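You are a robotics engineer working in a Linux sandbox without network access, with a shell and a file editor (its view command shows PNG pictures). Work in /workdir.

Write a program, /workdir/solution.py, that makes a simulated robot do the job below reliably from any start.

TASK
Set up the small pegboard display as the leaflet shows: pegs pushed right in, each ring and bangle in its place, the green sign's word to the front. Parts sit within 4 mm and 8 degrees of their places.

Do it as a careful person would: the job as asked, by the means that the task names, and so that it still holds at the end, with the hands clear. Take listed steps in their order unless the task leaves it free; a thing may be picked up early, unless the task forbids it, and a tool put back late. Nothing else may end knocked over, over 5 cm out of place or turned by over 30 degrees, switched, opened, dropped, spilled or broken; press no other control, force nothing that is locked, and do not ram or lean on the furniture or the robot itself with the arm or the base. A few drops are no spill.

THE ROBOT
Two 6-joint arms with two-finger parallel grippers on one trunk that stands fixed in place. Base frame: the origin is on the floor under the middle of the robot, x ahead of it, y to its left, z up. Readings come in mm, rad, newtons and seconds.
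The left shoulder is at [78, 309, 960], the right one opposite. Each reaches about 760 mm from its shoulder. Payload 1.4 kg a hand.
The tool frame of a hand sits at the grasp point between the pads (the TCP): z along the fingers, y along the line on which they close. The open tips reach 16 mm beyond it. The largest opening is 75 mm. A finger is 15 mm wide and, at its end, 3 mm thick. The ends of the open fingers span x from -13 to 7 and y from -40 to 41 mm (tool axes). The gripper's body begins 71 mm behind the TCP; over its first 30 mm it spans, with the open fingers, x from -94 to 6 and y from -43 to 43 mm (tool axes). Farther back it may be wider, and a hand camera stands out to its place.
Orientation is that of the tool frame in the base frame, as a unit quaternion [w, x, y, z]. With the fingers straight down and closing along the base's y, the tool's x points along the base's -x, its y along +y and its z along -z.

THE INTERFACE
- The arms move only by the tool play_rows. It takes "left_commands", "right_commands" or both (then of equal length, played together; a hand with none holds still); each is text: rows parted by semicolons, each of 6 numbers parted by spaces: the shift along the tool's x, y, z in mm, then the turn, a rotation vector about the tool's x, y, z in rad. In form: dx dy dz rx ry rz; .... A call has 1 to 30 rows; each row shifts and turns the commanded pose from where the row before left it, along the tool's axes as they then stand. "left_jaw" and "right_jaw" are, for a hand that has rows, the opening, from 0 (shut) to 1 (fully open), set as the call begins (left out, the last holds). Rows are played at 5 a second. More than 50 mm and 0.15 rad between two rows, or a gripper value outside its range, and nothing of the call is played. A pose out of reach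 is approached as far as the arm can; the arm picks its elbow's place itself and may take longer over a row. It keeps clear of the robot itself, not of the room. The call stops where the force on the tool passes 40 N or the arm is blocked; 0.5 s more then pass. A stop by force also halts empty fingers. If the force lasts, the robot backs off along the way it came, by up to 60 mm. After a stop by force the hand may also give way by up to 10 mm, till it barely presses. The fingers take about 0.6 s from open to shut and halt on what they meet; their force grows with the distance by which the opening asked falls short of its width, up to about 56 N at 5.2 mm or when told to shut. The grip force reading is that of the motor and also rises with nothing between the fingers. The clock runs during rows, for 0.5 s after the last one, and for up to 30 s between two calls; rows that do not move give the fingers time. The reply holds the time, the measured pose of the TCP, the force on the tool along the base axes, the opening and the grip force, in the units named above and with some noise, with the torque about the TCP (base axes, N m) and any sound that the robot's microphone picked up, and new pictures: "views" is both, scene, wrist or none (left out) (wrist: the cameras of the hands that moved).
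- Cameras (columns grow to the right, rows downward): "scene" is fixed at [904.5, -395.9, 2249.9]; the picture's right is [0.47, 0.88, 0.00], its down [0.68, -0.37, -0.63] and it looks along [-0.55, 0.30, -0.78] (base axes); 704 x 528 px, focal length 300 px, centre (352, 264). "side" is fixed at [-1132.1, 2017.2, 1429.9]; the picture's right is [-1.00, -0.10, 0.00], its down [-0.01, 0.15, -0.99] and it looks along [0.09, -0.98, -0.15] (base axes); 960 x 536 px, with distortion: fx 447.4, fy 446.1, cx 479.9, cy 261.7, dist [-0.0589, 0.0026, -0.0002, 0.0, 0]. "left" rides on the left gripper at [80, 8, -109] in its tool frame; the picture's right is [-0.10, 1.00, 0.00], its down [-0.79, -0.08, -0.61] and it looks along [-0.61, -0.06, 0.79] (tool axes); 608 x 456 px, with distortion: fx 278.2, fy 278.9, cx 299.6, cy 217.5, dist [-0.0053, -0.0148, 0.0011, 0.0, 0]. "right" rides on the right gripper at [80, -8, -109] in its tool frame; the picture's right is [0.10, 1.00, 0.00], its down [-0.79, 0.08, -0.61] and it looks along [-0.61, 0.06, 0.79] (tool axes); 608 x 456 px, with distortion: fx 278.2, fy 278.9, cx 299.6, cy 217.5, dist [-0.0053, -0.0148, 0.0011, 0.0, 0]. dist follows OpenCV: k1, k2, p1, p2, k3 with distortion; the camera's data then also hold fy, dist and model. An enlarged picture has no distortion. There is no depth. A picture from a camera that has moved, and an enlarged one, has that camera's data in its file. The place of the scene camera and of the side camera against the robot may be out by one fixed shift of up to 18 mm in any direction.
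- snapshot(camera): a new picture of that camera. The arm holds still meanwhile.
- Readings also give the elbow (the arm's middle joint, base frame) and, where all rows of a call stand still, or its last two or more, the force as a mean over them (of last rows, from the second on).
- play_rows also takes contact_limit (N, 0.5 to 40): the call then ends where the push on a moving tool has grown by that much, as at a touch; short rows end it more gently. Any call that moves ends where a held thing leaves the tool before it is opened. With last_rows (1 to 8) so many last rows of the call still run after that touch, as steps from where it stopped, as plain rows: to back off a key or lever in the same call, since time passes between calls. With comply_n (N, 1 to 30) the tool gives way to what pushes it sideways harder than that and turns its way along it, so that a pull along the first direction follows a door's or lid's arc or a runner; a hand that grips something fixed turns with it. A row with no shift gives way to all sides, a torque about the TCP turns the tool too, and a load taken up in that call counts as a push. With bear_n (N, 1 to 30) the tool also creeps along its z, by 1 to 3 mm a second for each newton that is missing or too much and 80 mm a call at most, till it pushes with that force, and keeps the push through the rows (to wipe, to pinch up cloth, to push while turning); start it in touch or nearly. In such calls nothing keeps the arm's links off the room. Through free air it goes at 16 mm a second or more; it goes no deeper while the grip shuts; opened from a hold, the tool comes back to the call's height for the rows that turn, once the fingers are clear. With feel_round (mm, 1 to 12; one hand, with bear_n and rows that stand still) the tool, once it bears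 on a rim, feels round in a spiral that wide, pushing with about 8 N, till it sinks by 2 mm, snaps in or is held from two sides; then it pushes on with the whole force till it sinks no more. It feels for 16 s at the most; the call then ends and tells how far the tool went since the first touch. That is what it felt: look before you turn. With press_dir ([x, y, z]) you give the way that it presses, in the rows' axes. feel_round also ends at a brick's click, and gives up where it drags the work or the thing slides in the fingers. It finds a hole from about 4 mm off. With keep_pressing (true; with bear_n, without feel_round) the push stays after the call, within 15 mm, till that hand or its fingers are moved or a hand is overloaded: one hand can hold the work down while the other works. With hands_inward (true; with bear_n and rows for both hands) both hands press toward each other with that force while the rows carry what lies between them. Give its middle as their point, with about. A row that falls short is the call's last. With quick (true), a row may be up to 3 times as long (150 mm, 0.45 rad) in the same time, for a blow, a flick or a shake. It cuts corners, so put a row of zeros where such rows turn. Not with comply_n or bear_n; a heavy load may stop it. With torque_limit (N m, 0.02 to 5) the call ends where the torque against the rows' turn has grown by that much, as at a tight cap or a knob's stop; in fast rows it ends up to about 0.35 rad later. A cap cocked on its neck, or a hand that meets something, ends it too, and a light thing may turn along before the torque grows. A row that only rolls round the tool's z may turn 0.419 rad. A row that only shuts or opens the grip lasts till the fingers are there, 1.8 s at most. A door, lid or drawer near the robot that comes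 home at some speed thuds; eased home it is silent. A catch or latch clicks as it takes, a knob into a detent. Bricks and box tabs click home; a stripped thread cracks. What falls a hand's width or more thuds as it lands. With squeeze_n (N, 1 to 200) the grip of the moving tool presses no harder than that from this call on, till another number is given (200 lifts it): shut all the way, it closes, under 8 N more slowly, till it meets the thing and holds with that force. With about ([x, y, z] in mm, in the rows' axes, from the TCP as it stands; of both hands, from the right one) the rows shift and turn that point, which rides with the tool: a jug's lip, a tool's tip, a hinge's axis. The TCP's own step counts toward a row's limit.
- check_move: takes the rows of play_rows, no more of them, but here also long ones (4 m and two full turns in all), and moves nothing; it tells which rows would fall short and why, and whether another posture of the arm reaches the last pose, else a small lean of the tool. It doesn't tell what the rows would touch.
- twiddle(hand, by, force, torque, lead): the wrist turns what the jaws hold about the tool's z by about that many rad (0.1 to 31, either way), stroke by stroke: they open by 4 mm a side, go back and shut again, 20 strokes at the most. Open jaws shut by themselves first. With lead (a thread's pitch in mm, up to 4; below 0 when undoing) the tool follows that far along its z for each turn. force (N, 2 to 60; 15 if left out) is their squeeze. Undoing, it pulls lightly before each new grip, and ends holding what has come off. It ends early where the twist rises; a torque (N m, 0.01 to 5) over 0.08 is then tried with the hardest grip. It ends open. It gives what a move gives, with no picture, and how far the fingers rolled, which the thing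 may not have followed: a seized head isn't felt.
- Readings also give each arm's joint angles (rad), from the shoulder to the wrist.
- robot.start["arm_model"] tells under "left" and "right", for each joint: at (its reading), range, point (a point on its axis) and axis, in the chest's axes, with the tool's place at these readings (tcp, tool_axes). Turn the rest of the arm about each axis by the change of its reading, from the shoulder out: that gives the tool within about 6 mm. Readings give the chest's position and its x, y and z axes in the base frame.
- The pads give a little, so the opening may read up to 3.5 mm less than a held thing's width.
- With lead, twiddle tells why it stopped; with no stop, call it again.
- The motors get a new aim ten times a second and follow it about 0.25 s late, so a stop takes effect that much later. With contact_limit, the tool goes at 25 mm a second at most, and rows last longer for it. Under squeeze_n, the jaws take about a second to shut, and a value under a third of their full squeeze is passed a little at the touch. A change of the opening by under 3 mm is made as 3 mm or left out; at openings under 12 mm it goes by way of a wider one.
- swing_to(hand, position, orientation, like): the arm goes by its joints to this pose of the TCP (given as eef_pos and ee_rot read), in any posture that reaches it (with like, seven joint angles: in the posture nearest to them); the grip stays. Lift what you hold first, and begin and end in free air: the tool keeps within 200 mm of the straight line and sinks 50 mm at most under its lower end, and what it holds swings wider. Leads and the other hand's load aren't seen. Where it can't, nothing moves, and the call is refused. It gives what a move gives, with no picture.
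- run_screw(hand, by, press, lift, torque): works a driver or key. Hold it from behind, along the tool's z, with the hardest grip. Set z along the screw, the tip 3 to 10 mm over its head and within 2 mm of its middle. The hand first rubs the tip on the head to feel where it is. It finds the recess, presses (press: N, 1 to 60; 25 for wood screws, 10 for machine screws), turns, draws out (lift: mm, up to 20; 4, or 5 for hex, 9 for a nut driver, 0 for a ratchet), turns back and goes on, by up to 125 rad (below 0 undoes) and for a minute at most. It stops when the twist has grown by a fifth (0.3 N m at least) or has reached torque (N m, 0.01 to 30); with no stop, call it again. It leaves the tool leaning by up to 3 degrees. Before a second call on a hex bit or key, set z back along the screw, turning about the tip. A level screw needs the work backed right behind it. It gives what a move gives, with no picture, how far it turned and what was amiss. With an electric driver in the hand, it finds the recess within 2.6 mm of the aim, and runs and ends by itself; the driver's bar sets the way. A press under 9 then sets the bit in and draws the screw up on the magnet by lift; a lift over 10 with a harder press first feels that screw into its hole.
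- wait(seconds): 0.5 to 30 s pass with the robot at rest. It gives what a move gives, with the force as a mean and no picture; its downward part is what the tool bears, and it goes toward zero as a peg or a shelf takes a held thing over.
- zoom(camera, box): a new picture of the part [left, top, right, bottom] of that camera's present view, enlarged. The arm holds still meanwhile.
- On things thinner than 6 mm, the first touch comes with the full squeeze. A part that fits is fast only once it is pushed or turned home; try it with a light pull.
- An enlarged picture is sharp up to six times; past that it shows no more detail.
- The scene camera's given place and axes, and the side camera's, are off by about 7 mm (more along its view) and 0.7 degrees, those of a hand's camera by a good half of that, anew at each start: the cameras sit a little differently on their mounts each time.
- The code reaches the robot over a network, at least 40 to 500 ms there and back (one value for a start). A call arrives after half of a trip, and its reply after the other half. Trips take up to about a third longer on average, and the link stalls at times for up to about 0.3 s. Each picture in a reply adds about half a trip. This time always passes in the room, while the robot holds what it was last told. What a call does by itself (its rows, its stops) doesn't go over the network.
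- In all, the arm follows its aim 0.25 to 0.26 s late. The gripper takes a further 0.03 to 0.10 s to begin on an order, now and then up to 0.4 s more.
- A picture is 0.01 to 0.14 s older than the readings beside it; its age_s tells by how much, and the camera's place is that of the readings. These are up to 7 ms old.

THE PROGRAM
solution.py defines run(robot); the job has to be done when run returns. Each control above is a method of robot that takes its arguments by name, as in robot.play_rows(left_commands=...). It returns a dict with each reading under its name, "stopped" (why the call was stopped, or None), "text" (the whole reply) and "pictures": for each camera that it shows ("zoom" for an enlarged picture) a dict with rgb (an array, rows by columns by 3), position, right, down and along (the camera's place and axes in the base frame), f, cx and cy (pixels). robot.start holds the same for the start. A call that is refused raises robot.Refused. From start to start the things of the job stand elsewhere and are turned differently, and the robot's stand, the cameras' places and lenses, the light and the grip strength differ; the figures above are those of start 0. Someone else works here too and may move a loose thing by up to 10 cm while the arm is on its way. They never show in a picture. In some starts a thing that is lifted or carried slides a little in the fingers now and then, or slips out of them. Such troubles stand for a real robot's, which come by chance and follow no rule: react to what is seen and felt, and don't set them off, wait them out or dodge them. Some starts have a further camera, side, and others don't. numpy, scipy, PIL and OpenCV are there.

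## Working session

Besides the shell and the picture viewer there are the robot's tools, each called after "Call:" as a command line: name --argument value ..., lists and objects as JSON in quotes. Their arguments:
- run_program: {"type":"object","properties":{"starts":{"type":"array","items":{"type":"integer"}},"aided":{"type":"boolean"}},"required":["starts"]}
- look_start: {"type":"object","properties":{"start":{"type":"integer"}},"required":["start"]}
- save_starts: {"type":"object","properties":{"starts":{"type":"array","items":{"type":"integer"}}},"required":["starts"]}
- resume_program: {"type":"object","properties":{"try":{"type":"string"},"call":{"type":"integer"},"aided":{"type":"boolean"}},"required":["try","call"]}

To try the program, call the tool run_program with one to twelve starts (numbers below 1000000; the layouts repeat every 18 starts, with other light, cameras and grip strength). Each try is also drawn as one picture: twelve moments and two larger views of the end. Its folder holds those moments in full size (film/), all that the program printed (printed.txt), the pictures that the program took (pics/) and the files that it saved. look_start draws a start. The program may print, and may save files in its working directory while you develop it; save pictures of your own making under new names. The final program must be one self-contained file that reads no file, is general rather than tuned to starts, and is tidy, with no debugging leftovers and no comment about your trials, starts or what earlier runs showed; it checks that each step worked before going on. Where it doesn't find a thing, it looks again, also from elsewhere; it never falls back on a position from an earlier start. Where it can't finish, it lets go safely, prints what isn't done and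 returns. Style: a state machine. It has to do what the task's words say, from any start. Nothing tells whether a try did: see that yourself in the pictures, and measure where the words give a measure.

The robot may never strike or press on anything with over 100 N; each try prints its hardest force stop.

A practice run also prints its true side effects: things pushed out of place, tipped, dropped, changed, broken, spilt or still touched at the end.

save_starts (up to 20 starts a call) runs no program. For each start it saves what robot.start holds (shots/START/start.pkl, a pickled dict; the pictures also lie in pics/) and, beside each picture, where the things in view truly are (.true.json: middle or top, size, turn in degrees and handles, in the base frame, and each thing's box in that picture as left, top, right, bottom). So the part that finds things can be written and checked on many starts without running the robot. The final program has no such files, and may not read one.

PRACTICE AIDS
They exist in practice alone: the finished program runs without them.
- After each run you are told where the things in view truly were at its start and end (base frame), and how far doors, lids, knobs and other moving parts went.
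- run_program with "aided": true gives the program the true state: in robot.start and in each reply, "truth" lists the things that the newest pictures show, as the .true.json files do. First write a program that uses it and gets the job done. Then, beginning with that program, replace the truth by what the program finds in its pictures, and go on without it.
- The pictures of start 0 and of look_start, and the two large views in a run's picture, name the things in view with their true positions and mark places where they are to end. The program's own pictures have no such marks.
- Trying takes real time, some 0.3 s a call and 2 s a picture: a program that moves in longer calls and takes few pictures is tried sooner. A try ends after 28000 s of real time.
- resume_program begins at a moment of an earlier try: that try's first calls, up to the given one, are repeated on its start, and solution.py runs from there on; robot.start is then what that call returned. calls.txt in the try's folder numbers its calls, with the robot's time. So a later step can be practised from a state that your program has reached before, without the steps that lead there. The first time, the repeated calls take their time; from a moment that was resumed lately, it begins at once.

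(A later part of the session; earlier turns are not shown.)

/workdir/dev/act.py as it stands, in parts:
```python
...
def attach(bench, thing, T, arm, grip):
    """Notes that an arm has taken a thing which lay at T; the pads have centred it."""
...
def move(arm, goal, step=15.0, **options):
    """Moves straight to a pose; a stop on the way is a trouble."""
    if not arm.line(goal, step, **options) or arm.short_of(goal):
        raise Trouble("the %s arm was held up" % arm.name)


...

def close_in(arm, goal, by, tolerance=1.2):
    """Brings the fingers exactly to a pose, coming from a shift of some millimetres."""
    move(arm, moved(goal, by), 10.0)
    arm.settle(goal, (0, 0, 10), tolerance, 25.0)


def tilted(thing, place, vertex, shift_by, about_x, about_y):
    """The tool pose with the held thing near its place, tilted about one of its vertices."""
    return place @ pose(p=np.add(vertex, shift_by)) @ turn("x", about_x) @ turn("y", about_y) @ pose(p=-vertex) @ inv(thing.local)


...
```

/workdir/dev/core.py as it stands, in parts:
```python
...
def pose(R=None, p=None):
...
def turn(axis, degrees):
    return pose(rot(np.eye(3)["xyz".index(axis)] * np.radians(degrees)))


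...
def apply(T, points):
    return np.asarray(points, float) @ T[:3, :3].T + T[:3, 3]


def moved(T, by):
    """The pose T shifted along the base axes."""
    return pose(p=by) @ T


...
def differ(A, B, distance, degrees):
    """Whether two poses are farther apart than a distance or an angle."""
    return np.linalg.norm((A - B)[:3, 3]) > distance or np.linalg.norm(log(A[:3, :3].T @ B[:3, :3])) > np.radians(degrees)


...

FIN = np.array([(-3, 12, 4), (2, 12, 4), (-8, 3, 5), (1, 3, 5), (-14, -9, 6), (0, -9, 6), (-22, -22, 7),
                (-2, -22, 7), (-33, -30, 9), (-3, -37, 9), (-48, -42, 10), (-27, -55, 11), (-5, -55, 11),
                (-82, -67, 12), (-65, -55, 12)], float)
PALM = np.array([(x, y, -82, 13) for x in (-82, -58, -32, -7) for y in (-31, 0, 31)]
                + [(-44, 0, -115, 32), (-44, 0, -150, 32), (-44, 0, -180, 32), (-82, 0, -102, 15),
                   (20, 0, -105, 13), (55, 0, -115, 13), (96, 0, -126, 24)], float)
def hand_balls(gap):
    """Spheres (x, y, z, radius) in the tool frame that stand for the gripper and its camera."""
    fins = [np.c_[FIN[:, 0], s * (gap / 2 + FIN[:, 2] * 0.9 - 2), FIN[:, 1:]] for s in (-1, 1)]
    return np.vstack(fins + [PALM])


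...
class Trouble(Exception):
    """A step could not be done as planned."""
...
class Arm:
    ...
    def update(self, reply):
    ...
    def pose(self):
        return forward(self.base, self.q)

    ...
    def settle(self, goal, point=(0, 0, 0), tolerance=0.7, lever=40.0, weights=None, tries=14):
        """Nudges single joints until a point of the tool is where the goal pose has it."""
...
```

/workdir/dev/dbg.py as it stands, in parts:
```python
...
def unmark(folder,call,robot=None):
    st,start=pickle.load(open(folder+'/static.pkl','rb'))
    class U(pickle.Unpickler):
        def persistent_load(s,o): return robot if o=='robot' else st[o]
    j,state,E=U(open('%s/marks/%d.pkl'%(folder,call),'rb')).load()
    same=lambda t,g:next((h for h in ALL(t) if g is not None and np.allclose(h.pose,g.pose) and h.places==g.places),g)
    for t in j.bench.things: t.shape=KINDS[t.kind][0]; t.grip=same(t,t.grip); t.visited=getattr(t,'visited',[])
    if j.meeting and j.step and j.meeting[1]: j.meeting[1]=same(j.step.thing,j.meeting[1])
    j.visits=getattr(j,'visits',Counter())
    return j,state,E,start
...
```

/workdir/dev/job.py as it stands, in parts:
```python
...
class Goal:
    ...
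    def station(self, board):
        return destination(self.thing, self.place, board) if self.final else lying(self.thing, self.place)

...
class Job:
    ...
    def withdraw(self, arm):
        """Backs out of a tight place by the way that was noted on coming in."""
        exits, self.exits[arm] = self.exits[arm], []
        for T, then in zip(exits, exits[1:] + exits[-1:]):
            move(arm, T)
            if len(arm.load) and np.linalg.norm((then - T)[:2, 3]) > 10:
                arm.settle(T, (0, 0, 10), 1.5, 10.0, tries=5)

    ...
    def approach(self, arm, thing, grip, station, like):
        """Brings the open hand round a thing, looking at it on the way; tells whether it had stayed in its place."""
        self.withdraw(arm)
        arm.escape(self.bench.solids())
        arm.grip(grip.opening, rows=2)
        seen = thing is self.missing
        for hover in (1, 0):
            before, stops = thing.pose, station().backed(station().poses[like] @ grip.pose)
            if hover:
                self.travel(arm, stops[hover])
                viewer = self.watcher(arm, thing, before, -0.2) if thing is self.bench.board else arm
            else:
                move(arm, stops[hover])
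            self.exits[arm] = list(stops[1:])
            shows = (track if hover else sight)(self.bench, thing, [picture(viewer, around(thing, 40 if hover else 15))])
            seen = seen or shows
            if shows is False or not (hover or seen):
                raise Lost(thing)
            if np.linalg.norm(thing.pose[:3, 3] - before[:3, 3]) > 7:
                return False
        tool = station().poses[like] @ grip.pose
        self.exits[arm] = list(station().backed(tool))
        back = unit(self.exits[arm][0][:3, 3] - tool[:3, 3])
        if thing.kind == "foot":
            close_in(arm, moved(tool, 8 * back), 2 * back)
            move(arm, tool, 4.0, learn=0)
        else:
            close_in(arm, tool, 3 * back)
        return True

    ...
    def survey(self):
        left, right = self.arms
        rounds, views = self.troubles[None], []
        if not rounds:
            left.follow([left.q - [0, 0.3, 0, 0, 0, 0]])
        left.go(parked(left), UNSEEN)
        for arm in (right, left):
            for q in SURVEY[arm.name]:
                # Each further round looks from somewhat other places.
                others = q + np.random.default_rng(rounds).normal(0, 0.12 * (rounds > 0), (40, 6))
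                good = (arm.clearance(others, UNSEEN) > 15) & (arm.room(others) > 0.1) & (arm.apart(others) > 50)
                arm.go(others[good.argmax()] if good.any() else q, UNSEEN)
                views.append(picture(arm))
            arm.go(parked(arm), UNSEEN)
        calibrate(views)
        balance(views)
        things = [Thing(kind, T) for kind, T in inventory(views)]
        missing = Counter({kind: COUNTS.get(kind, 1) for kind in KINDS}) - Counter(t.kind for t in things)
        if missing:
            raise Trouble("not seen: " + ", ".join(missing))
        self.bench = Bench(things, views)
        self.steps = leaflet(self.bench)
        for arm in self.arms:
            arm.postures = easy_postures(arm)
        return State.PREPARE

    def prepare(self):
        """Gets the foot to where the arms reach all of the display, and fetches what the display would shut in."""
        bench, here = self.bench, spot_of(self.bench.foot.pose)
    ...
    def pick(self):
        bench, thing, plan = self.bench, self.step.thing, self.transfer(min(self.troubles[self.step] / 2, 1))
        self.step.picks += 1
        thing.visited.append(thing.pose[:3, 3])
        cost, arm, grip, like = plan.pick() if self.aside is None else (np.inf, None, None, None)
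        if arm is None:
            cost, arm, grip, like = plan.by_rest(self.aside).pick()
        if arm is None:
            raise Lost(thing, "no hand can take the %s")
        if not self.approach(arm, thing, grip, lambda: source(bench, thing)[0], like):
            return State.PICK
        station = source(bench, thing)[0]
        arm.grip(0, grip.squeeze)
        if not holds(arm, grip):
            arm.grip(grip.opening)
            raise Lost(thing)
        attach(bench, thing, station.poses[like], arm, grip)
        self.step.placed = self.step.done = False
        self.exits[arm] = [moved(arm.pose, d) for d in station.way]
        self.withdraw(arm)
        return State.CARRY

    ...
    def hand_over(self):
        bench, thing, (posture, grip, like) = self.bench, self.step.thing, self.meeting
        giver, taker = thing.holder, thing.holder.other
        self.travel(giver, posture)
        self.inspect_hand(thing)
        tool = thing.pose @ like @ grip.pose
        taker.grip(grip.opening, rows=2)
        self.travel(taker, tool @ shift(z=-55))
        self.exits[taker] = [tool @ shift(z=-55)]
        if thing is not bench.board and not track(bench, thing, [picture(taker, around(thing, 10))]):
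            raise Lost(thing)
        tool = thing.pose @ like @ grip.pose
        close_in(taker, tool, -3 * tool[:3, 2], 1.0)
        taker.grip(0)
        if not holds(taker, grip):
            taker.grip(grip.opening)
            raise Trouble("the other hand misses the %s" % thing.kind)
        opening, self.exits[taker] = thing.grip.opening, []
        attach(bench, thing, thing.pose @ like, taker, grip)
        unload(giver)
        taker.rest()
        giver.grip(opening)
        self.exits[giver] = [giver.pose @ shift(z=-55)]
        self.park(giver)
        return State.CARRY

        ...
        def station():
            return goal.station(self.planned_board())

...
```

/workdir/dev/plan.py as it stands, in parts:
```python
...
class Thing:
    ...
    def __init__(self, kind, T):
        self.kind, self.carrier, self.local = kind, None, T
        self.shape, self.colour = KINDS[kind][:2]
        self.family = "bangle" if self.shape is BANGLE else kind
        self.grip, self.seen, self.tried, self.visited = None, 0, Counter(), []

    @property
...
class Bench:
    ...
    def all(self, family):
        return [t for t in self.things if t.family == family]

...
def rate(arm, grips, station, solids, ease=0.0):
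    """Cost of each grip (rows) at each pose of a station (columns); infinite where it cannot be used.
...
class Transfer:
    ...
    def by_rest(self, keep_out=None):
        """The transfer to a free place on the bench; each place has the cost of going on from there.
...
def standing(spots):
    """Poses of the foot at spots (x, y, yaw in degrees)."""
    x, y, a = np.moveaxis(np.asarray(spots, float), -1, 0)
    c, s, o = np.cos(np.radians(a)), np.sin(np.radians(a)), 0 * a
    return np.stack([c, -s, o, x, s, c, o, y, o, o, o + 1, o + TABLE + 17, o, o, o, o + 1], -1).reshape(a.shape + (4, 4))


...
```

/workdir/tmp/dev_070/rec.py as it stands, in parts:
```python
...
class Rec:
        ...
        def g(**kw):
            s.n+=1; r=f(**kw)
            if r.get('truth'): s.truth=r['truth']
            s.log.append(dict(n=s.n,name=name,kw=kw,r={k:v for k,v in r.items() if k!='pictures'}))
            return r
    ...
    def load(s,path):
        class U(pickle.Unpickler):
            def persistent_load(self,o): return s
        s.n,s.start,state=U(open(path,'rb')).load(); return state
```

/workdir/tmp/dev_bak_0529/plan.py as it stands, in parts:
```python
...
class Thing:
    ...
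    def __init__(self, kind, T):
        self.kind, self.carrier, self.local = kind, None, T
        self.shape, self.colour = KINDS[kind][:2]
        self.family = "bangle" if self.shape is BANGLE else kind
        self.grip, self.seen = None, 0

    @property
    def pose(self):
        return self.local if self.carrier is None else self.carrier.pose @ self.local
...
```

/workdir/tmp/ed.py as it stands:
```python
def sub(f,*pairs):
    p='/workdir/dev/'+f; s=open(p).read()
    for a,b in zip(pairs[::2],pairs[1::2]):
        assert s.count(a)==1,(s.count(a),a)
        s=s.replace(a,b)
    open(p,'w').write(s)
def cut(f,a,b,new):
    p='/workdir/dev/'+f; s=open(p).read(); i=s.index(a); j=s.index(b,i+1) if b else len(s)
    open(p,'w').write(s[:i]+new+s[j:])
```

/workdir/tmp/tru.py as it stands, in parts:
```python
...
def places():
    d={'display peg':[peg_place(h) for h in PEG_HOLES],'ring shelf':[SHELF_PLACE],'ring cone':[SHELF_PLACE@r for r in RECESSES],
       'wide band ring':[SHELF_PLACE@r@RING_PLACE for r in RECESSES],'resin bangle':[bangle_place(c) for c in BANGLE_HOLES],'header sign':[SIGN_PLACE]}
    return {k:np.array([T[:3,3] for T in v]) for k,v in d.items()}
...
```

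View /tmp/m.jpg

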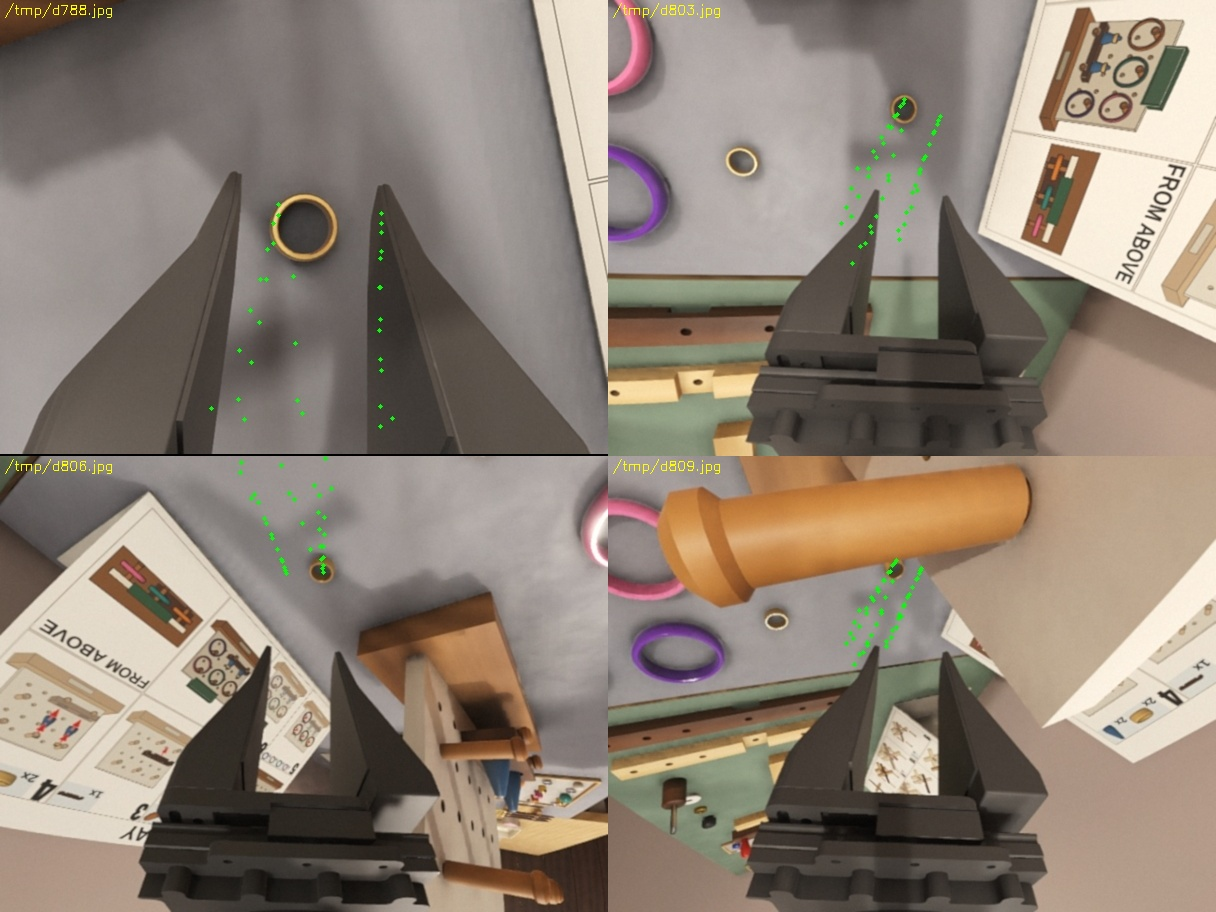

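```bash
cd /workdir/tmp; export OMP_NUM_THREADS=1 OPENBLAS_NUM_THREADS=1; cat > e1.py <<'EOF'
from ed import *
cut('core.py','FIN = np.array','PALM =','''FIN = np.array([(x, 0.9 * r - 2, z, r) for x, z, r in (
    (-3, 12, 4), (2, 12, 4), (-8, 3, 5), (1, 3, 5), (-14, -9, 6), (0, -9, 6), (-22, -22, 7), (-2, -22, 7), (-33, -30, 9),
    (-3, -37, 9), (-48, -42, 10), (-27, -55, 11), (-5, -55, 11), (-82, -67, 12), (-65, -55, 12))]
    + [(-89, 4, -66, 6), (-89, 20, -66, 6)])
''')
sub('core.py','''    fins = [np.c_[FIN[:, 0], s * (gap / 2 + FIN[:, 2] * 0.9 - 2), FIN[:, 1:]] for s in (-1, 1)]
    return np.vstack(fins + [PALM])''','''    fin = FIN + [0, gap / 2, 0, 0]
    return np.vstack([fin * [1, -1, 1, 1], fin, PALM])''')
cut('act.py','def close_in','def tilted','''def close_in(arm, goal, back, tolerance=1.2):
    """Brings the fingers exactly to a pose, from a direction; if they land on something, they back off and aim anew."""
    for again, limit in ((False, 3.5), (True, 6.0)):
        if again:
            move(arm, moved(arm.pose, 9 * back), 10.0)
            arm.settle(moved(goal, 11 * back), (0, 0, 10), 1.5, 25.0)
        move(arm, moved(goal, 3 * back), 10.0)
        if arm.settle(goal, (0, 0, 10), tolerance, 25.0) < limit:
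            return
    raise Trouble("the fingers of the %s hand do not get to their place" % arm.name)


''')
sub('job.py','''        if thing.kind == "foot":
            close_in(arm, moved(tool, 8 * back), 2 * back)
            move(arm, tool, 4.0, learn=0)
        else:
            close_in(arm, tool, 3 * back)
''','''        thing.missed.append(tool)
        if thing.kind == "foot":
            close_in(arm, moved(tool, 8 * back), back)
            move(arm, tool, 4.0, learn=0)
        else:
            close_in(arm, tool, back)
''','close_in(taker, tool, -3 * tool[:3, 2], 1.0)','close_in(taker, tool, -tool[:3, 2], 1.0)',
'''        cost, arm, grip, like = plan.pick() if self.aside is None else (np.inf, None, None, None)
        if arm is None:
            cost, arm, grip, like = plan.by_rest(self.aside).pick()
        if arm is None:
''','''        best = plan.pick() if self.aside is None else (np.inf, None, None, None)
        if np.isinf(best[0]) or thing.missed:
            best = min(best, plan.by_rest(self.aside).pick(), key=lambda choice: choice[0])
        arm, grip, like = best[1:]
        if arm is None:
''','''        attach(bench, thing, station.poses[like], arm, grip)
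''','''        attach(bench, thing, station.poses[like], arm, grip)
        thing.missed.pop()
''','''        for arm in self.arms:
            self.withdraw(arm)
        self.viewer = None
''','''        for arm in self.arms:
            self.withdraw(arm)
        self.viewer = None
        if self.bench.board.holder and differ(self.bench.foot.pose, standing(self.course[-1]), 12, 4):
            self.prepared, self.corners = False, None
''')
sub('plan.py','''        self.grip, self.seen, self.tried, self.visited = None, 0, Counter(), []
''','''        self.grip, self.seen = None, 0
        # The grips that it has been held by, the places that it has lain at, and the tool poses that have missed it.
        self.tried, self.visited, self.missed = Counter(), [], []
''','''        for arm in self.arms:
            picks = rate(arm, grips, start, self.solids, self.ease)
''','''        tools = start.poses[None] @ np.array([g.pose for g in grips])[:, None]
        misses = sum(np.all(np.abs(tools - T)[..., :3, :] < [0.45, 0.45, 0.45, 20], (-1, -2)) for T in self.thing.missed)
        for arm in self.arms:
            picks = rate(arm, grips, start, self.solids, self.ease) + 4 * misses
''')
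sub('dbg.py',"t.visited=getattr(t,'visited',[])","t.visited=getattr(t,'visited',[]); t.missed=getattr(t,'missed',[])")
EOF
python e1.py; cat dry.py; cat fin2.py; cat rg.py
```

```text
"dry run: ideal fake robot, perfect perception"
from ow import *
import job,act,core,traceback
from job import *
def send(s,commands,**o):
    COUNT[0]+=1
    commands=np.clip(commands,LOW+.004,HIGH-.004)
    s.rows(commands); q=commands[-1]; before=s.read
    r=q-s.bias-s.effort(q)/STIFFNESS; d=r-s.read; s.read=s.read+np.sign(d)*np.maximum(np.abs(d)-BAND,0)
    s.way=np.clip(s.way+(s.read-before)/.003,-1,1)
    if 'jaw' in o: s.gap=o['jaw']
    return True
COUNT=[0,0]
Arm.send=send
class Pic:
    def corrected(s,by): return s
def pic(arm,points=None): COUNT[1]+=1; return Pic()
for m in(job,act): m.picture=pic; m.sight=m.track=lambda *a,**k:True
def holds(arm,grip): arm.gap=grip.width; return True
job.holds=act.holds=holds
job.seat_peg=lambda bench,arm,peg,place: move(arm,place()@shift(z=-3)@inv(peg.local))
_un=job.unload
def unl(a): J.last=a.q[2]; _un(a)
job.unload=unl
class J(Job):
    def sink_board(s,*a): pass
    def __init__(s,L):
        b,A,_=world(L%18); arms=iter(A); job.Arm=lambda r,n:next(arms); Job.__init__(s,None); job.Arm=Arm
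        s.L=L; s.bench=b; s.steps=leaflet(b); s.log=[]; s.rnd=np.random.default_rng(L)
        for a in A: a.base=shift(*s.rnd.normal(0,4,3)*(L>17))@a.base
        for a in s.arms: a.read=a.to_read(parked(a)); a.command=forward(a.stand,a.read)
    def enter(s,state):
        t=time.time()
        try: n=getattr(s,state.name.lower())()
        except Trouble as e:
            s.log.append('TROUBLE %s %s: %s @%s'%(state.name,s.step and s.step.thing.kind,e,[f.name for f in traceback.extract_tb(e.__traceback__)][1:])); pickle.dump((s.__dict__,state),open('dry%d.pkl'%s.L,'wb'))
            if s.step is None: return None
            th=s.step.thing
            if s.aside is not None or state in(State.PREPARE,State.SLIDE): return None
            for a in s.arms: unload(a); s.exits[a]=[]; a.read=a.to_read(parked(a)); a.command=forward(a.stand,a.read)
            th.put(s.step.place,s.step.host); s.step.done=True; return State.CHOOSE
        th=s.step.thing if s.step else None; r=s.rnd.uniform(-1,1,6)
        if state in(State.PICK,State.HAND_OVER) and th.holder:
            k={'bangle':(3,1,3,4,4,2),'peg':(1,.3,1,2,4,0)}.get(th.family,(1.5,.3,1.5,1,2,1))*r
            th.local=pose(rot(np.radians(k[3:])),k[:3])@th.local
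        if state is State.PLACE and th.kind=='board' and s.goal.final: s.bench.foot.put(s.bench.foot.pose@shift(-8+5*r[0],(6+5*r[1])*side_of(s.bench.foot.pose))@turn("z",(1.2+1.5*r[2])*side_of(s.bench.foot.pose)))
        if state is State.SLIDE: s.bench.foot.put(s.bench.foot.pose@shift(3*r[0],3*r[1])@turn('z',r[2]))
        if state is State.PLACE and s.goal.final and th.kind in('ring','cone','sign','board'): s.log.append('q%.1f'%s.last)
        if state is State.PICK and th.holder: s.log.append('| %s%s:%s%d'%('~' if s.aside is not None else '',th.kind,th.holder.name[0],(GRIPS[th.family]+RIGHTING.get(th.family,[])).index(th.grip)))
        if state is State.HAND_OVER: s.log.append('>')
        if state is State.SLIDE: s.log.append('slide%s'%spot_of(s.bench.foot.pose).round().tolist())
        if state is State.PLACE and not s.goal.final: s.log.append('rest%s'%th.pose[:2,3].round().astype(int).tolist())
        if time.time()-t>15: s.log.append('(%s %.0fs)'%(state.name,time.time()-t))
        if len(s.log)>150: return None
        return n
for L in map(int,sys.argv[1:]):
    t0=time.time(); COUNT[:]=0,0; j=J(L)
    try: j.run(State.PREPARE)
    except Exception: traceback.print_exc()
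    import re
    print('L%d'%L,re.sub(r'\| peg:\w+ > ','',' '.join(j.log)).replace('TROUBLE','\n   TROUBLE').replace(', ',',').replace('.0','').replace('| ','').replace(' rest',''),COUNT,'%.0fs %dMB'%(time.time()-t0,__import__('resource').getrusage(0).ru_maxrss/1000),flush=True)
"last true offsets (vectors) in the board's frame; statistics"
from tru import *
import glob,collections
S=collections.defaultdict(list)
for pat in sys.argv[1:]:
  for f in sorted(glob.glob('/workdir/runs/%s*'%pat)):
    last={}; bt=None
    if not glob.glob(f+'/log.pkl'): continue
    for e in pickle.load(open(f+'/log.pkl','rb')):
        truth=e['r'].get('truth')
        if not truth: continue
        ft=[t for t in truth if t['name']=='display foot']; b=[t for t in truth if t['name']=='small pegboard']
        if ft and b:
            yaw=ft[0]['yaw']; B=pose(p=b[0]['centre'])@turn('z',(yaw+180)%180-90); bt=b[0].get('tilt'); rel=apply(inv(B),ft[0]['centre'])
        elif not last: continue
        for t in truth:
            if t['name'] in places() and 'centre' in t:
                p=apply(inv(B),t['centre']); d=p-places()[t['name']]; k=np.linalg.norm(d,axis=1).argmin()
                if np.linalg.norm(d[k])<9: last[t['name'],k]=d[k]
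    if ('wide band ring',1) not in last or ('wide band ring',0) not in last: continue
    for k,d in last.items(): S[k].append(d)
    S['foot',0].append(rel)
    print(f[-12:],bt,*[last[k] for k in (('ring shelf',0),('ring cone',0),('ring cone',1),('wide band ring',0),('wide band ring',1))])
for k in sorted(S): print(k,len(S[k]),np.mean(S[k],0),np.std(S[k],0))
print(places())
"true pose of rings and cones on the shelf, in the board's frame, whenever it changes"
import sys,pickle; sys.path.insert(0,'/workdir/tmp')
from tru import *
last={}
states={}
for l in open('/workdir/runs/%s/log.txt'%sys.argv[1]):
    w=l.split()
    if len(w)>2 and w[1].isupper() and w[1] in('PLACE','CHECK','PICK','INSPECT','PRESS','RECOVER'): states[int(w[0][1:-1])]=w[1]+' '+w[2]
keep={}
for e in pickle.load(open('/workdir/runs/%s/log.pkl'%sys.argv[1],'rb')):
    tr=e['r'].get('truth') or []
    for t in tr:
        if t['name'] in('display foot','small pegboard'): keep[t['name']]=t
    if len(keep)<2: continue
    for t in tr:
        if any(k in t['name'] for k in sys.argv[2].split(',')):
            for n,k,d in offsets(list(keep.values())+[t]):
                if n==t['name']:
                    v=np.r_[d,t.get('tilt',0)]; key=(n,k)
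                    if key not in last or np.abs(v-last[key]).max()>1.6:
                        last[key]=v; s=states[max(c for c in states if c<e['n'])]
                        print(e['n'],s,n[-4:],k,v)
```

```bash
cd /workdir/tmp; export OMP_NUM_THREADS=1 OPENBLAS_NUM_THREADS=1; (python dry.py 0 1 2 3 4 5 6 7 8 9 10 11 12 13 14 15 16 17 > dryA.txt 2>&1 &) ; python fin2.py 072; for r in 137 138 141 135; do python rg.py 072_start$r band,cone,shelf; done | cut -c1-70 | pr -2 -t -w 140
```

```text
072_start135 1 [ 1.  -1.4 -2. ] [-1.2 -0.7 -2.5] [ 0.3 -1.3 -2.5] [-1.2 -0.7 -2.5] [ 0.3 -1.3 -2.5]
072_start137 1 [-0.9 -0.9 -3. ] [-2.6 -2.4 -2.5] [-2.6 -0.5 -2.5] [-3.6 -2.2 -2.5] [-2.6 -0.5 -2.5]
072_start138 1 [-2.2 -0.2 -3. ] [-4.6 -1.3 -3.5] [-4.8  0.5 -3.5] [-5.4 -0.8 -3.5] [-4.8  0.5 -3.5]
072_start140 1 [-0.   0.7 -3. ] [-2.9  1.6 -2.5] [-0.5  2.  -2.5] [-3.7  2.1 -2.5] [-0.5  2.  -2.5]
072_start141 1 [-0.8  1.  -3. ] [-3.4  1.9 -3.5] [-2.9  2.3 -2.5] [-3.4  1.9 -3.5] [-3.8  2.6 -3.5]
072_start142 1 [ 1.2  0.3 -3. ] [-1.3  1.1 -2.5] [-2.6  0.7 -2.5] [-1.8  0.3 -2.5] [-2.6  0.7 -2.5]
('display peg', np.int64(0)) 6 [-1.6 -0.2 -2.5] [1.3 0.5 0. ]
('display peg', np.int64(1)) 6 [-0.6 -0.2 -2.3] [0.2 0.4 0.4]
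('display peg', np.int64(2)) 6 [-0.4  0.1 -1.5] [0.4 0.6 0. ]
('display peg', np.int64(3)) 6 [-1.7  0.1 -1.7] [0.6 0.8 0.4]
('display peg', np.int64(4)) 6 [-1.9 -0.1 -1.7] [0.8 0.4 0.4]
('display peg', np.int64(5)) 6 [-2.2  0.3 -2. ] [1.  0.7 0.5]
('foot', 0) 6 [  -6.8   -0.  -107. ] [0.4 0.7 0. ]
('header sign', np.int64(0)) 1 [-1.7  1.1  0.2] [0. 0. 0.]
('resin bangle', np.int64(0)) 6 [-0.9 -0.2 -1.5] [1.  1.1 0. ]
('resin bangle', np.int64(1)) 6 [-0.7 -0.9 -1.5] [0.5 0.9 0. ]
('resin bangle', np.int64(2)) 4 [-1.3  0.2 -1.5] [0.7 1.2 0. ]
('resin bangle', np.int64(3)) 6 [-0.2 -0.1 -1.5] [0.4 1.  0. ]
('ring cone', np.int64(0)) 6 [-2.7  0.  -2.8] [1.2 1.6 0.5]
('ring cone', np.int64(1)) 6 [-2.2  0.6 -2.7] [1.7 1.3 0.4]
('ring shelf', np.int64(0)) 6 [-0.3 -0.1 -2.8] [1.2 0.8 0.4]
('wide band ring', np.int64(0)) 6 [-3.2  0.1 -2.8] [1.4 1.5 0.5]
('wide band ring', np.int64(1)) 6 [-2.3  0.7 -2.8] [1.8 1.3 0.5]
{'display peg': array([[-30.5,  90. , -52.5],
       [-30.5,   0. , -52.5],
       [-30.5, -90. ,  -7.5],
       [-30.5,  90. ,  82.5],
       [-30.5,   0. ,  82.5],
       [-30.5, -90. ,  82.5]]), 'ring shelf': array([[-35.5,  45. , -44. ]]), 'ring cone': array([[-35.5,  81. , -15.5],
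       [-35.5,   9. , -15.5]]), 'wide band ring': array([[-35.5,  81. ,  -5.5],
       [-35.5,   9. ,  -5.5]]), 'resin bangle': array([[-35.5,  90. ,  57.5],
       [-35.5,   0. ,  57.5],
       [-35.5, -90. ,  57.5],
       [-35.5, -90. , -32.5]]), 'header sign': array([[  0. ,   0. , 125.8]])}
633 PLACE shelf helf 0 [ 0.3 -0.2 12.	7. ]			      1012 PLACE ring cone 0 [-5.7 -3.	-3.5  5. ]
635 PLACE shelf helf 0 [ 0.3 -0.2 10.	7. ]			      1021 PLACE ring ring 0 [-3.8  1.7 11.5  3. ]
637 PLACE shelf helf 0 [0.5 0.8 8.  7. ]			      1022 PLACE ring ring 0 [-1.   2.3	 7.5  4. ]
638 PLACE shelf helf 0 [ 0.3 -0.2  6.	7. ]			      1022 PLACE ring cone 0 [-2.6 -0.2 -1.5  4. ]
639 PLACE shelf helf 0 [ 0.3 -0.2  3.	7. ]			      1023 PLACE ring ring 0 [-2.4  2.	 3.5  3. ]
645 PLACE shelf helf 0 [ 1.3 -0.4 -2.	3. ]			      1025 PLACE ring ring 0 [0.4 2.6 3.5 4. ]
671 PLACE cone cone 0 [-3.8  1.	  6.5 11. ]			      1025 PLACE ring cone 0 [-0.7  0.9 -1.5  5. ]
674 PLACE cone cone 0 [-2.4  2.7  5.5 11. ]			      1026 PLACE ring ring 0 [-4.  -0.5 -1.5  4. ]
675 PLACE cone cone 0 [-2.4  2.7  3.5 11. ]			      1026 PLACE ring cone 0 [-2.6 -0.2 -3.5  4. ]
676 PLACE cone cone 0 [-4.1 -0.	  0.5 11. ]			      1027 PLACE ring ring 0 [-2.9  1.2	 0.5  3. ]
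683 PLACE cone cone 0 [-2.6  1.7  2.5 11. ]			      1032 PLACE ring ring 0 [-2.1  0.6	 2.5  4. ]
684 PLACE cone cone 0 [-3.1 -0.3  2.5 11. ]			      1033 PLACE ring ring 0 [-3.8  1.7	 2.5  3. ]
685 PLACE cone cone 0 [-3.4 -1.2  0.5 11. ]			      1036 PLACE ring ring 0 [-1.3  0.1	 5.5  5. ]
686 PLACE cone cone 0 [-2.9  0.7 -0.5 11. ]			      1037 PLACE ring ring 0 [-1.8 -0.7	 2.5  4. ]
695 PLACE cone cone 0 [ 0.8 -1.2 -2.5  3. ]			      1040 PLACE ring ring 0 [ 0.1  0.4 -0.5  5. ]
720 PLACE cone cone 1 [-1.4  0.2  4.5  5. ]			      1040 PLACE ring cone 0 [-0.4 -0.4 -2.5  3. ]
725 PLACE cone cone 1 [-1.4  0.2  2.5  4. ]			      1041 PLACE ring ring 0 [-2.3 -1.6 -3.5  5. ]
726 PLACE cone cone 1 [-0.2  0.9  0.5  5. ]			      1041 PLACE ring cone 0 [-2.3 -1.6 -3.5  4. ]
727 PLACE cone cone 1 [-1.6 -0.8 -1.5  4. ]			      1044 PLACE ring ring 0 [-1.3  0.1 -2.5  5. ]
729 PLACE cone cone 1 [-0.2  0.9 -2.5  4. ]			      1044 PLACE ring cone 0 [-0.4 -0.4 -2.5  4. ]
774 PLACE ring ring 0 [ 1.3  0.7 10.5  4. ]			      1049 PLACE ring cone 0 [-2.6 -0.2 -3.5  5. ]
775 PLACE ring ring 0 [ 1.  -0.3  8.5  4. ]			      1052 PLACE ring ring 0 [-4.  -0.5 -3.5  5. ]
776 PLACE ring ring 0 [-0.2 -1.	  6.5  4. ]			      1125 PLACE ring ring 1 [-3.7 -1.4 10.5  4. ]
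777 PLACE ring ring 0 [ 0.  -0.	  0.5  4. ]			      1126 PLACE ring ring 1 [-3.4  0.8	 5.5  4. ]
778 PLACE ring ring 0 [-0.2 -1.	 -1.5  3. ]			      1128 PLACE ring cone 1 [-4.  -0.	-3.5  3. ]
780 PLACE ring cone 0 [-1.4 -1.7 -2.5  3. ]			      1128 PLACE ring ring 1 [-3.2 -0.6	 3.5  3. ]
860 PLACE ring ring 1 [ 0.8 -3.4 13.5  3. ]			      1129 PLACE ring ring 1 [-4.3  1.3 -2.5  3. ]
861 PLACE ring ring 1 [ 0.3 -1.3  7.5  3. ]			      1412 PLACE sign cone 0 [-4.6 -1.3 -3.5  4. ]
868 PLACE ring ring 1 [ 0.3 -1.3  2.5  3. ]			      1422 PLACE sign helf 0 [-2.2 -0.2 -3.   4. ]
870 PLACE ring ring 1 [-0.4 -0.	 -0.5  3. ]			      653 PLACE shelf helf 0 [-0.1 -0.3	 9.   6. ]
872 PLACE ring ring 1 [-1.6 -0.8 -2.5  2. ]			      656 PLACE shelf helf 0 [0.1 0.7 5.  7. ]
874 PLACE ring ring 0 [-2.4 -1.5 -2.5  3. ]			      657 PLACE shelf helf 0 [0.1 0.7 2.  7. ]
1052 PLACE orange cone 1 [-0.6 -1.  -2.5  4. ]			      662 PLACE shelf helf 0 [ 1.1  0.5 -2.   3. ]
1241 PLACE sign helf 0 [-0.9 -0.9 -3.	4. ]			      720 PLACE cone cone 0 [-2.4  1.6	6.5  5. ]
1247 PLACE sign cone 1 [-2.6 -0.5 -2.5	4. ]			      721 PLACE cone cone 0 [-2.4  1.6	4.5  5. ]
796 PLACE shelf helf 0 [ 0.  -0.5 11.	6. ]			      723 PLACE cone cone 0 [ 0.2 -0.1	7.5  6. ]
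797 PLACE shelf helf 0 [0.6 0.3 9.  7. ]			      725 PLACE cone cone 0 [ 0.2 -0.1	4.5  6. ]
798 PLACE shelf helf 0 [-0.3  0.9  5.	7. ]			      726 PLACE cone cone 0 [ 0.9 -1.3	2.5  6. ]
801 PLACE shelf helf 0 [ 0.  -0.5  2.	7. ]			      727 PLACE cone cone 0 [0.5 0.8 0.5 6. ]
804 PLACE shelf helf 0 [ 0.9 -1.  -2.	3. ]			      729 PLACE cone cone 0 [ 1.2 -0.4 -1.5  5. ]
805 PLACE shelf helf 0 [-2.8 -1.1 -3.	3. ]			      734 PLACE cone cone 0 [ 0.2 -0.1 -2.5  3. ]
817 PICK shelf helf 0 [ 1.7 -1.6 -1.   3. ]			      792 PLACE cone cone 1 [-5.1 -2.3	4.5 10. ]
819 PICK shelf helf 0 [ 0.9 -1.	  2.   5. ]			      796 PLACE cone cone 1 [-2.4  0.1	4.5 10. ]
820 PICK shelf helf 0 [ 0.6  0.3 11.   5. ]			      799 PLACE cone cone 1 [-1.2  0.8	6.5 11. ]
822 PICK shelf helf 0 [ 0.6  0.3 13.   5. ]			      800 PLACE cone cone 1 [-1.2  0.8	3.5 11. ]
834 PLACE shelf helf 0 [-0.3  0.9 11.	6. ]			      802 PLACE cone cone 1 [-1.2  0.8	0.5 11. ]
836 PLACE shelf helf 0 [-0.3  0.9  7.	6. ]			      804 PLACE cone cone 1 [-1.2  0.8 -1.5 11. ]
837 PLACE shelf helf 0 [-0.3  0.9  5.	6. ]			      804 PLACE cone cone 0 [-1.4  1.4 -2.5  4. ]
840 PLACE shelf helf 0 [-0.3  0.9  3.	6. ]			      812 PLACE cone cone 1 [ 2.   1.  -2.5  3. ]
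843 PLACE shelf helf 0 [ 1.4 -0.2 -3.	3. ]			      857 PLACE ring ring 0 [0.8 1.8 9.5 3. ]
865 PLACE cone cone 0 [-1.8 -0.7  6.5  3. ]			      858 PLACE ring ring 0 [0.5 0.8 7.5 3. ]
869 PLACE cone cone 0 [-1.8 -0.7  3.5  2. ]			      860 PLACE ring ring 0 [1.7 1.6 3.5 3. ]
871 PLACE cone cone 0 [-1.5 -2.1 -1.5  2. ]			      860 PLACE ring cone 0 [ 0.5  0.8 -2.5  1. ]
878 PLACE cone cone 0 [-3.2 -1.	 -2.5  3. ]			      861 PLACE ring ring 0 [ 0.5  0.8 -1.5  2. ]
879 PLACE cone cone 0 [-1.5 -2.1 -2.5  3. ]			      861 PLACE ring cone 0 [ 0.5  0.8 -2.5  3. ]
944 PLACE cone cone 1 [-0.7  1.4  5.5  4. ]			      865 PLACE ring ring 0 [-1.2  2.3 -2.5  2. ]
947 PLACE cone cone 1 [ 1.3 -1.1  4.5  4. ]			      956 PLACE ring ring 1 [ 0.5 -0.6 10.5  3. ]
949 PLACE cone cone 1 [ 1.8 -0.3 -1.5  4. ]			      957 PLACE ring ring 1 [0.	 1.5 5.5 3. ]
956 PLACE cone cone 1 [-0.9 -0.8 -2.5  4. ]			      961 PLACE ring ring 1 [2.	 1.  7.5 4. ]
983 PLACE ring helf 0 [ 0.9 -1.	 -1.   3. ]			      962 PLACE ring ring 1 [2.	 1.  2.5 4. ]
985 PLACE ring helf 0 [ 0.  -0.5 -3.   4. ]			      965 PLACE ring cone 1 [-0.7  2.8 -2.5  3. ]
988 PLACE ring cone 1 [-3.2 -0.6 -2.5  3. ]			      965 PLACE ring cone 0 [-1.2  2.3 -2.5  3. ]
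988 PLACE ring cone 0 [-3.7 -1.9 -2.5  3. ]			      965 PLACE ring ring 1 [-0.7  2.8 -1.5  3. ]
991 PLACE ring helf 0 [-0.8  0.1 -2.   2. ]			      1251 PLACE purple ring 1 [-2.6  3.3 -2.5	3. ]
994 PLACE ring helf 0 [ 0.  -0.5 -3.   4. ]			      1300 PICK sign ring 0 [-3.4  1.9 -2.5  2. ]
1011 PLACE ring cone 1 [-4.5 -0.9 -3.5	5. ]			      1341 PLACE sign cone 1 [-2.6  3.3 -2.5  4. ]
1382 PLACE sign helf 0 [-0.8  1.  -3.	4. ]			      771 PLACE cone cone 1 [ 1.5 -0.5 -0.5  5. ]
1382 PLACE sign cone 0 [-3.4  1.9 -2.5	4. ]			      775 PLACE cone cone 1 [ 1.3 -1.5 -2.5  5. ]
629 PLACE shelf helf 0 [-1.2  2.3 14.	1. ]			      777 PLACE cone cone 1 [ 1.3 -1.5 -2.5  3. ]
632 PLACE shelf helf 0 [ 0.3 -0.2  7.	2. ]			      779 PLACE cone cone 1 [ 1.5 -0.5 -0.5  2. ]
634 PLACE shelf helf 0 [ 0.3 -0.2  3.	2. ]			      779 PLACE cone cone 0 [ 0.8 -1.2 -0.5  2. ]
635 PLACE shelf helf 0 [ 0.3 -0.2  1.	2. ]			      780 CHECK cone cone 1 [ 1.3 -1.5 -2.5  3. ]
642 PLACE shelf helf 0 [ 1.  -1.4 -2.	3. ]			      780 CHECK cone cone 0 [ 0.8 -1.2 -2.5  3. ]
708 PLACE cone cone 0 [-2.6 -2.4  5.5 10. ]			      842 PLACE ring ring 0 [1.3 0.7 8.5 2. ]
711 PLACE cone cone 0 [-0.7 -2.9  4.5 10. ]			      847 PLACE ring ring 0 [ 0.8 -1.2	6.5  3. ]
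712 PLACE cone cone 0 [-0.7 -2.9  2.5  9. ]			      848 PLACE ring ring 0 [2.2 0.5 3.5 3. ]
713 PLACE cone cone 0 [-0.7 -2.9 -0.5  9. ]			      849 PLACE ring ring 0 [ 0.8 -1.2 -0.5  2. ]
723 PLACE cone cone 0 [ 0.8 -1.2 -2.5  3. ]			      850 PLACE ring ring 0 [-0.2 -1.  -2.5  2. ]
754 PLACE cone cone 1 [-0.9  2.1  9.5  6. ]			      943 PLACE ring ring 1 [ 0.3 -1.3	6.5  2. ]
757 PLACE cone cone 1 [-2.3  0.4  7.5  5. ]			      945 PLACE ring ring 1 [0.8 0.7 6.5 2. ]
758 PLACE cone cone 1 [-1.6 -0.8  4.5  5. ]			      946 PLACE ring ring 1 [ 1.3 -1.5	6.5  2. ]
764 PLACE cone cone 1 [ 0.6 -0.3  2.5  5. ]			      948 PLACE ring ring 1 [ 0.6 -0.3 -0.5  2. ]
765 PLACE cone cone 1 [-0.9 -2.	 -1.5  4. ]			      951 PLACE ring ring 1 [ 2.  -2.7	0.5  2. ]
766 PLACE cone cone 1 [ 0.6 -0.3 -0.5  5. ]			      952 PLACE ring ring 1 [ 0.6 -0.3 -1.5  2. ]
769 PLACE cone cone 1 [ 0.1 -2.2 -0.5  5. ]			      1242 PLACE sign cone 0 [-1.2 -0.7 -2.5  3. ]
```

```bash
cd /workdir/tmp; export OMP_NUM_THREADS=1 OPENBLAS_NUM_THREADS=1; cat > ts.py <<'EOF'
"x offsets (foot frame) of mounted things over time, whenever they change: ts.py RUN c0 [c1]"
import sys,pickle; sys.path.insert(0,'/workdir/tmp')
from tru import *
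PL={k:v+SEAT[:3,3] for k,v in places().items()}; PL['small pegboard']=SEAT[None,:3,3]
AB={'display peg':'p','ring shelf':'S','ring cone':'c','wide band ring':'r','resin bangle':'b','header sign':'G','small pegboard':'B'}
def series(run):
    F=None
    for e in pickle.load(open('/workdir/runs/%s/log.pkl'%run,'rb')):
        tr=e['r'].get('truth') or []; out={}
        for t in tr:
            if t['name']=='display foot': F=pose(p=t['centre'])@turn('z',(t['yaw']+180)%180-90)
        if F is None: continue
        for t in tr:
            if t['name'] in PL and 'centre' in t:
                d=apply(inv(F),t['centre'])-PL[t['name']]; k=np.linalg.norm(d,axis=1).argmin()
                if np.linalg.norm(d[k])<12: out[AB[t['name']]+str(k)]=d[k]
        yield e,F,out
if __name__=='__main__':
    states={}
    for l in open('/workdir/runs/%s/log.txt'%sys.argv[1]):
        w=l.split()
        if len(w)>2 and w[1].isupper() and w[1] in('PLACE','CHECK','PICK','INSPECT','PRESS','RECOVER'): states[int(w[0][1:-1])]=w[1]+' '+w[2]
    keys='B0 p0 p1 S0 c0 r0 c1 r1 p3 p4 p5'.split(); last={}; old=None; print(' '*20,*['%5s'%k for k in keys])
    for e,F,out in series(sys.argv[1]):
        last.update(out)
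        if int(sys.argv[2])<=e['n']<=int((sys.argv+[99999])[3]):
            v=np.array([last.get(k,[np.nan])[0] for k in keys])
            if old is None or np.nanmax(np.abs(v-old[0]))>.55 or np.abs(F-old[1]).max()>0:
                old=v,F; print('%4d %-15s'%(e['n'],states[max(c for c in states if c<e['n'])]),*['%5.1f'%x for x in v],F[:2,3])
EOF
python ts.py 072_start141 812 | cut -c1-110 | awk 'NR<2 || NR%1==0' | head -70
```

```text
                        B0    p0    p1    S0    c0    r0    c1    r1    p3    p4    p5
 812 PLACE cone       -1.9  -2.2  -1.5   0.4  -2.4   nan   0.0   nan  -3.2  -3.5  -2.5 [542.  11.]
 813 PLACE cone       -1.9  -2.2  -1.5   0.4  -2.4   nan  -1.0   nan  -3.2  -3.5  -2.5 [542.  11.]
 860 PLACE ring       -1.9  -2.2  -1.5   0.4  -1.4  -0.2  -1.0   nan  -3.2  -3.5  -2.5 [542.  11.]
 861 PLACE ring       -1.9  -2.2  -1.5   0.4  -1.4  -1.4  -1.0   nan  -3.2  -3.5  -2.5 [542.  11.]
 865 PLACE ring       -1.9  -2.2  -1.5  -0.6  -2.2  -3.1  -1.0   nan  -3.2  -3.5  -2.5 [542.  11.]
 965 PLACE ring       -1.9  -2.2  -1.5  -0.6  -3.1  -3.1  -2.6  -2.6  -3.2  -3.5  -2.5 [542.  11.]
1128 PLACE pink       -1.9  -2.2  -1.5  -0.6  -3.1  -3.1  -2.6  -3.6  -3.2  -3.5  -2.5 [542.  11.]
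1151 PICK pink        -1.9  -2.2  -2.5  -0.6  -3.1  -3.1  -2.6  -3.6  -3.2  -3.5  -2.5 [542.  11.]
1217 PICK purple      -1.9  -2.2  -2.5  -0.6  -3.1  -3.1  -3.6  -3.6  -3.2  -3.5  -2.5 [542.  11.]
1244 PLACE purple     -1.9  -2.2  -2.5  -0.6  -4.1  -3.1  -3.6  -3.6  -3.2  -3.5  -2.5 [542.  11.]
1246 PLACE purple     -1.9  -2.2  -2.5  -1.6  -4.1  -3.1  -3.6  -3.6  -3.2  -3.5  -2.5 [542.  11.]
1251 PLACE purple     -1.9  -2.2  -2.5  -1.8  -4.1  -3.1  -3.6  -4.6  -3.2  -3.5  -2.5 [542.  11.]
1300 PICK sign        -1.9  -2.2  -2.5  -1.8  -4.3  -5.3  -3.6  -4.8  -3.2  -3.5  -2.5 [542.  11.]
1341 PLACE sign       -1.9  -2.2  -2.5  -1.8  -4.3  -5.3  -4.6  -4.8  -3.2  -3.5  -2.5 [542.  11.]
1382 PLACE sign       -1.0  -2.2  -2.5  -1.8  -4.3  -5.3  -4.6  -4.8  -3.2  -2.5  -2.5 [542.  11.]
1385 PLACE sign       -1.9  -3.2  -2.5  -1.8  -5.3  -5.3  -4.6  -4.8  -3.2  -3.5  -2.5 [542.  11.]
1386 PLACE sign       -1.9  -2.2  -2.5  -1.8  -5.3  -5.3  -4.6  -4.8  -3.2  -2.5  -2.5 [542.  11.]
1387 PLACE sign       -1.9  -3.2  -2.5  -2.8  -5.3  -5.3  -4.8  -4.8  -3.2  -3.5  -2.5 [542.  11.]
1396 INSPECT 2088s    -1.9  -3.2  -2.5  -2.8  -5.3  -5.3  -4.8  -5.8  -3.2  -3.5  -2.5 [542.  11.]
```

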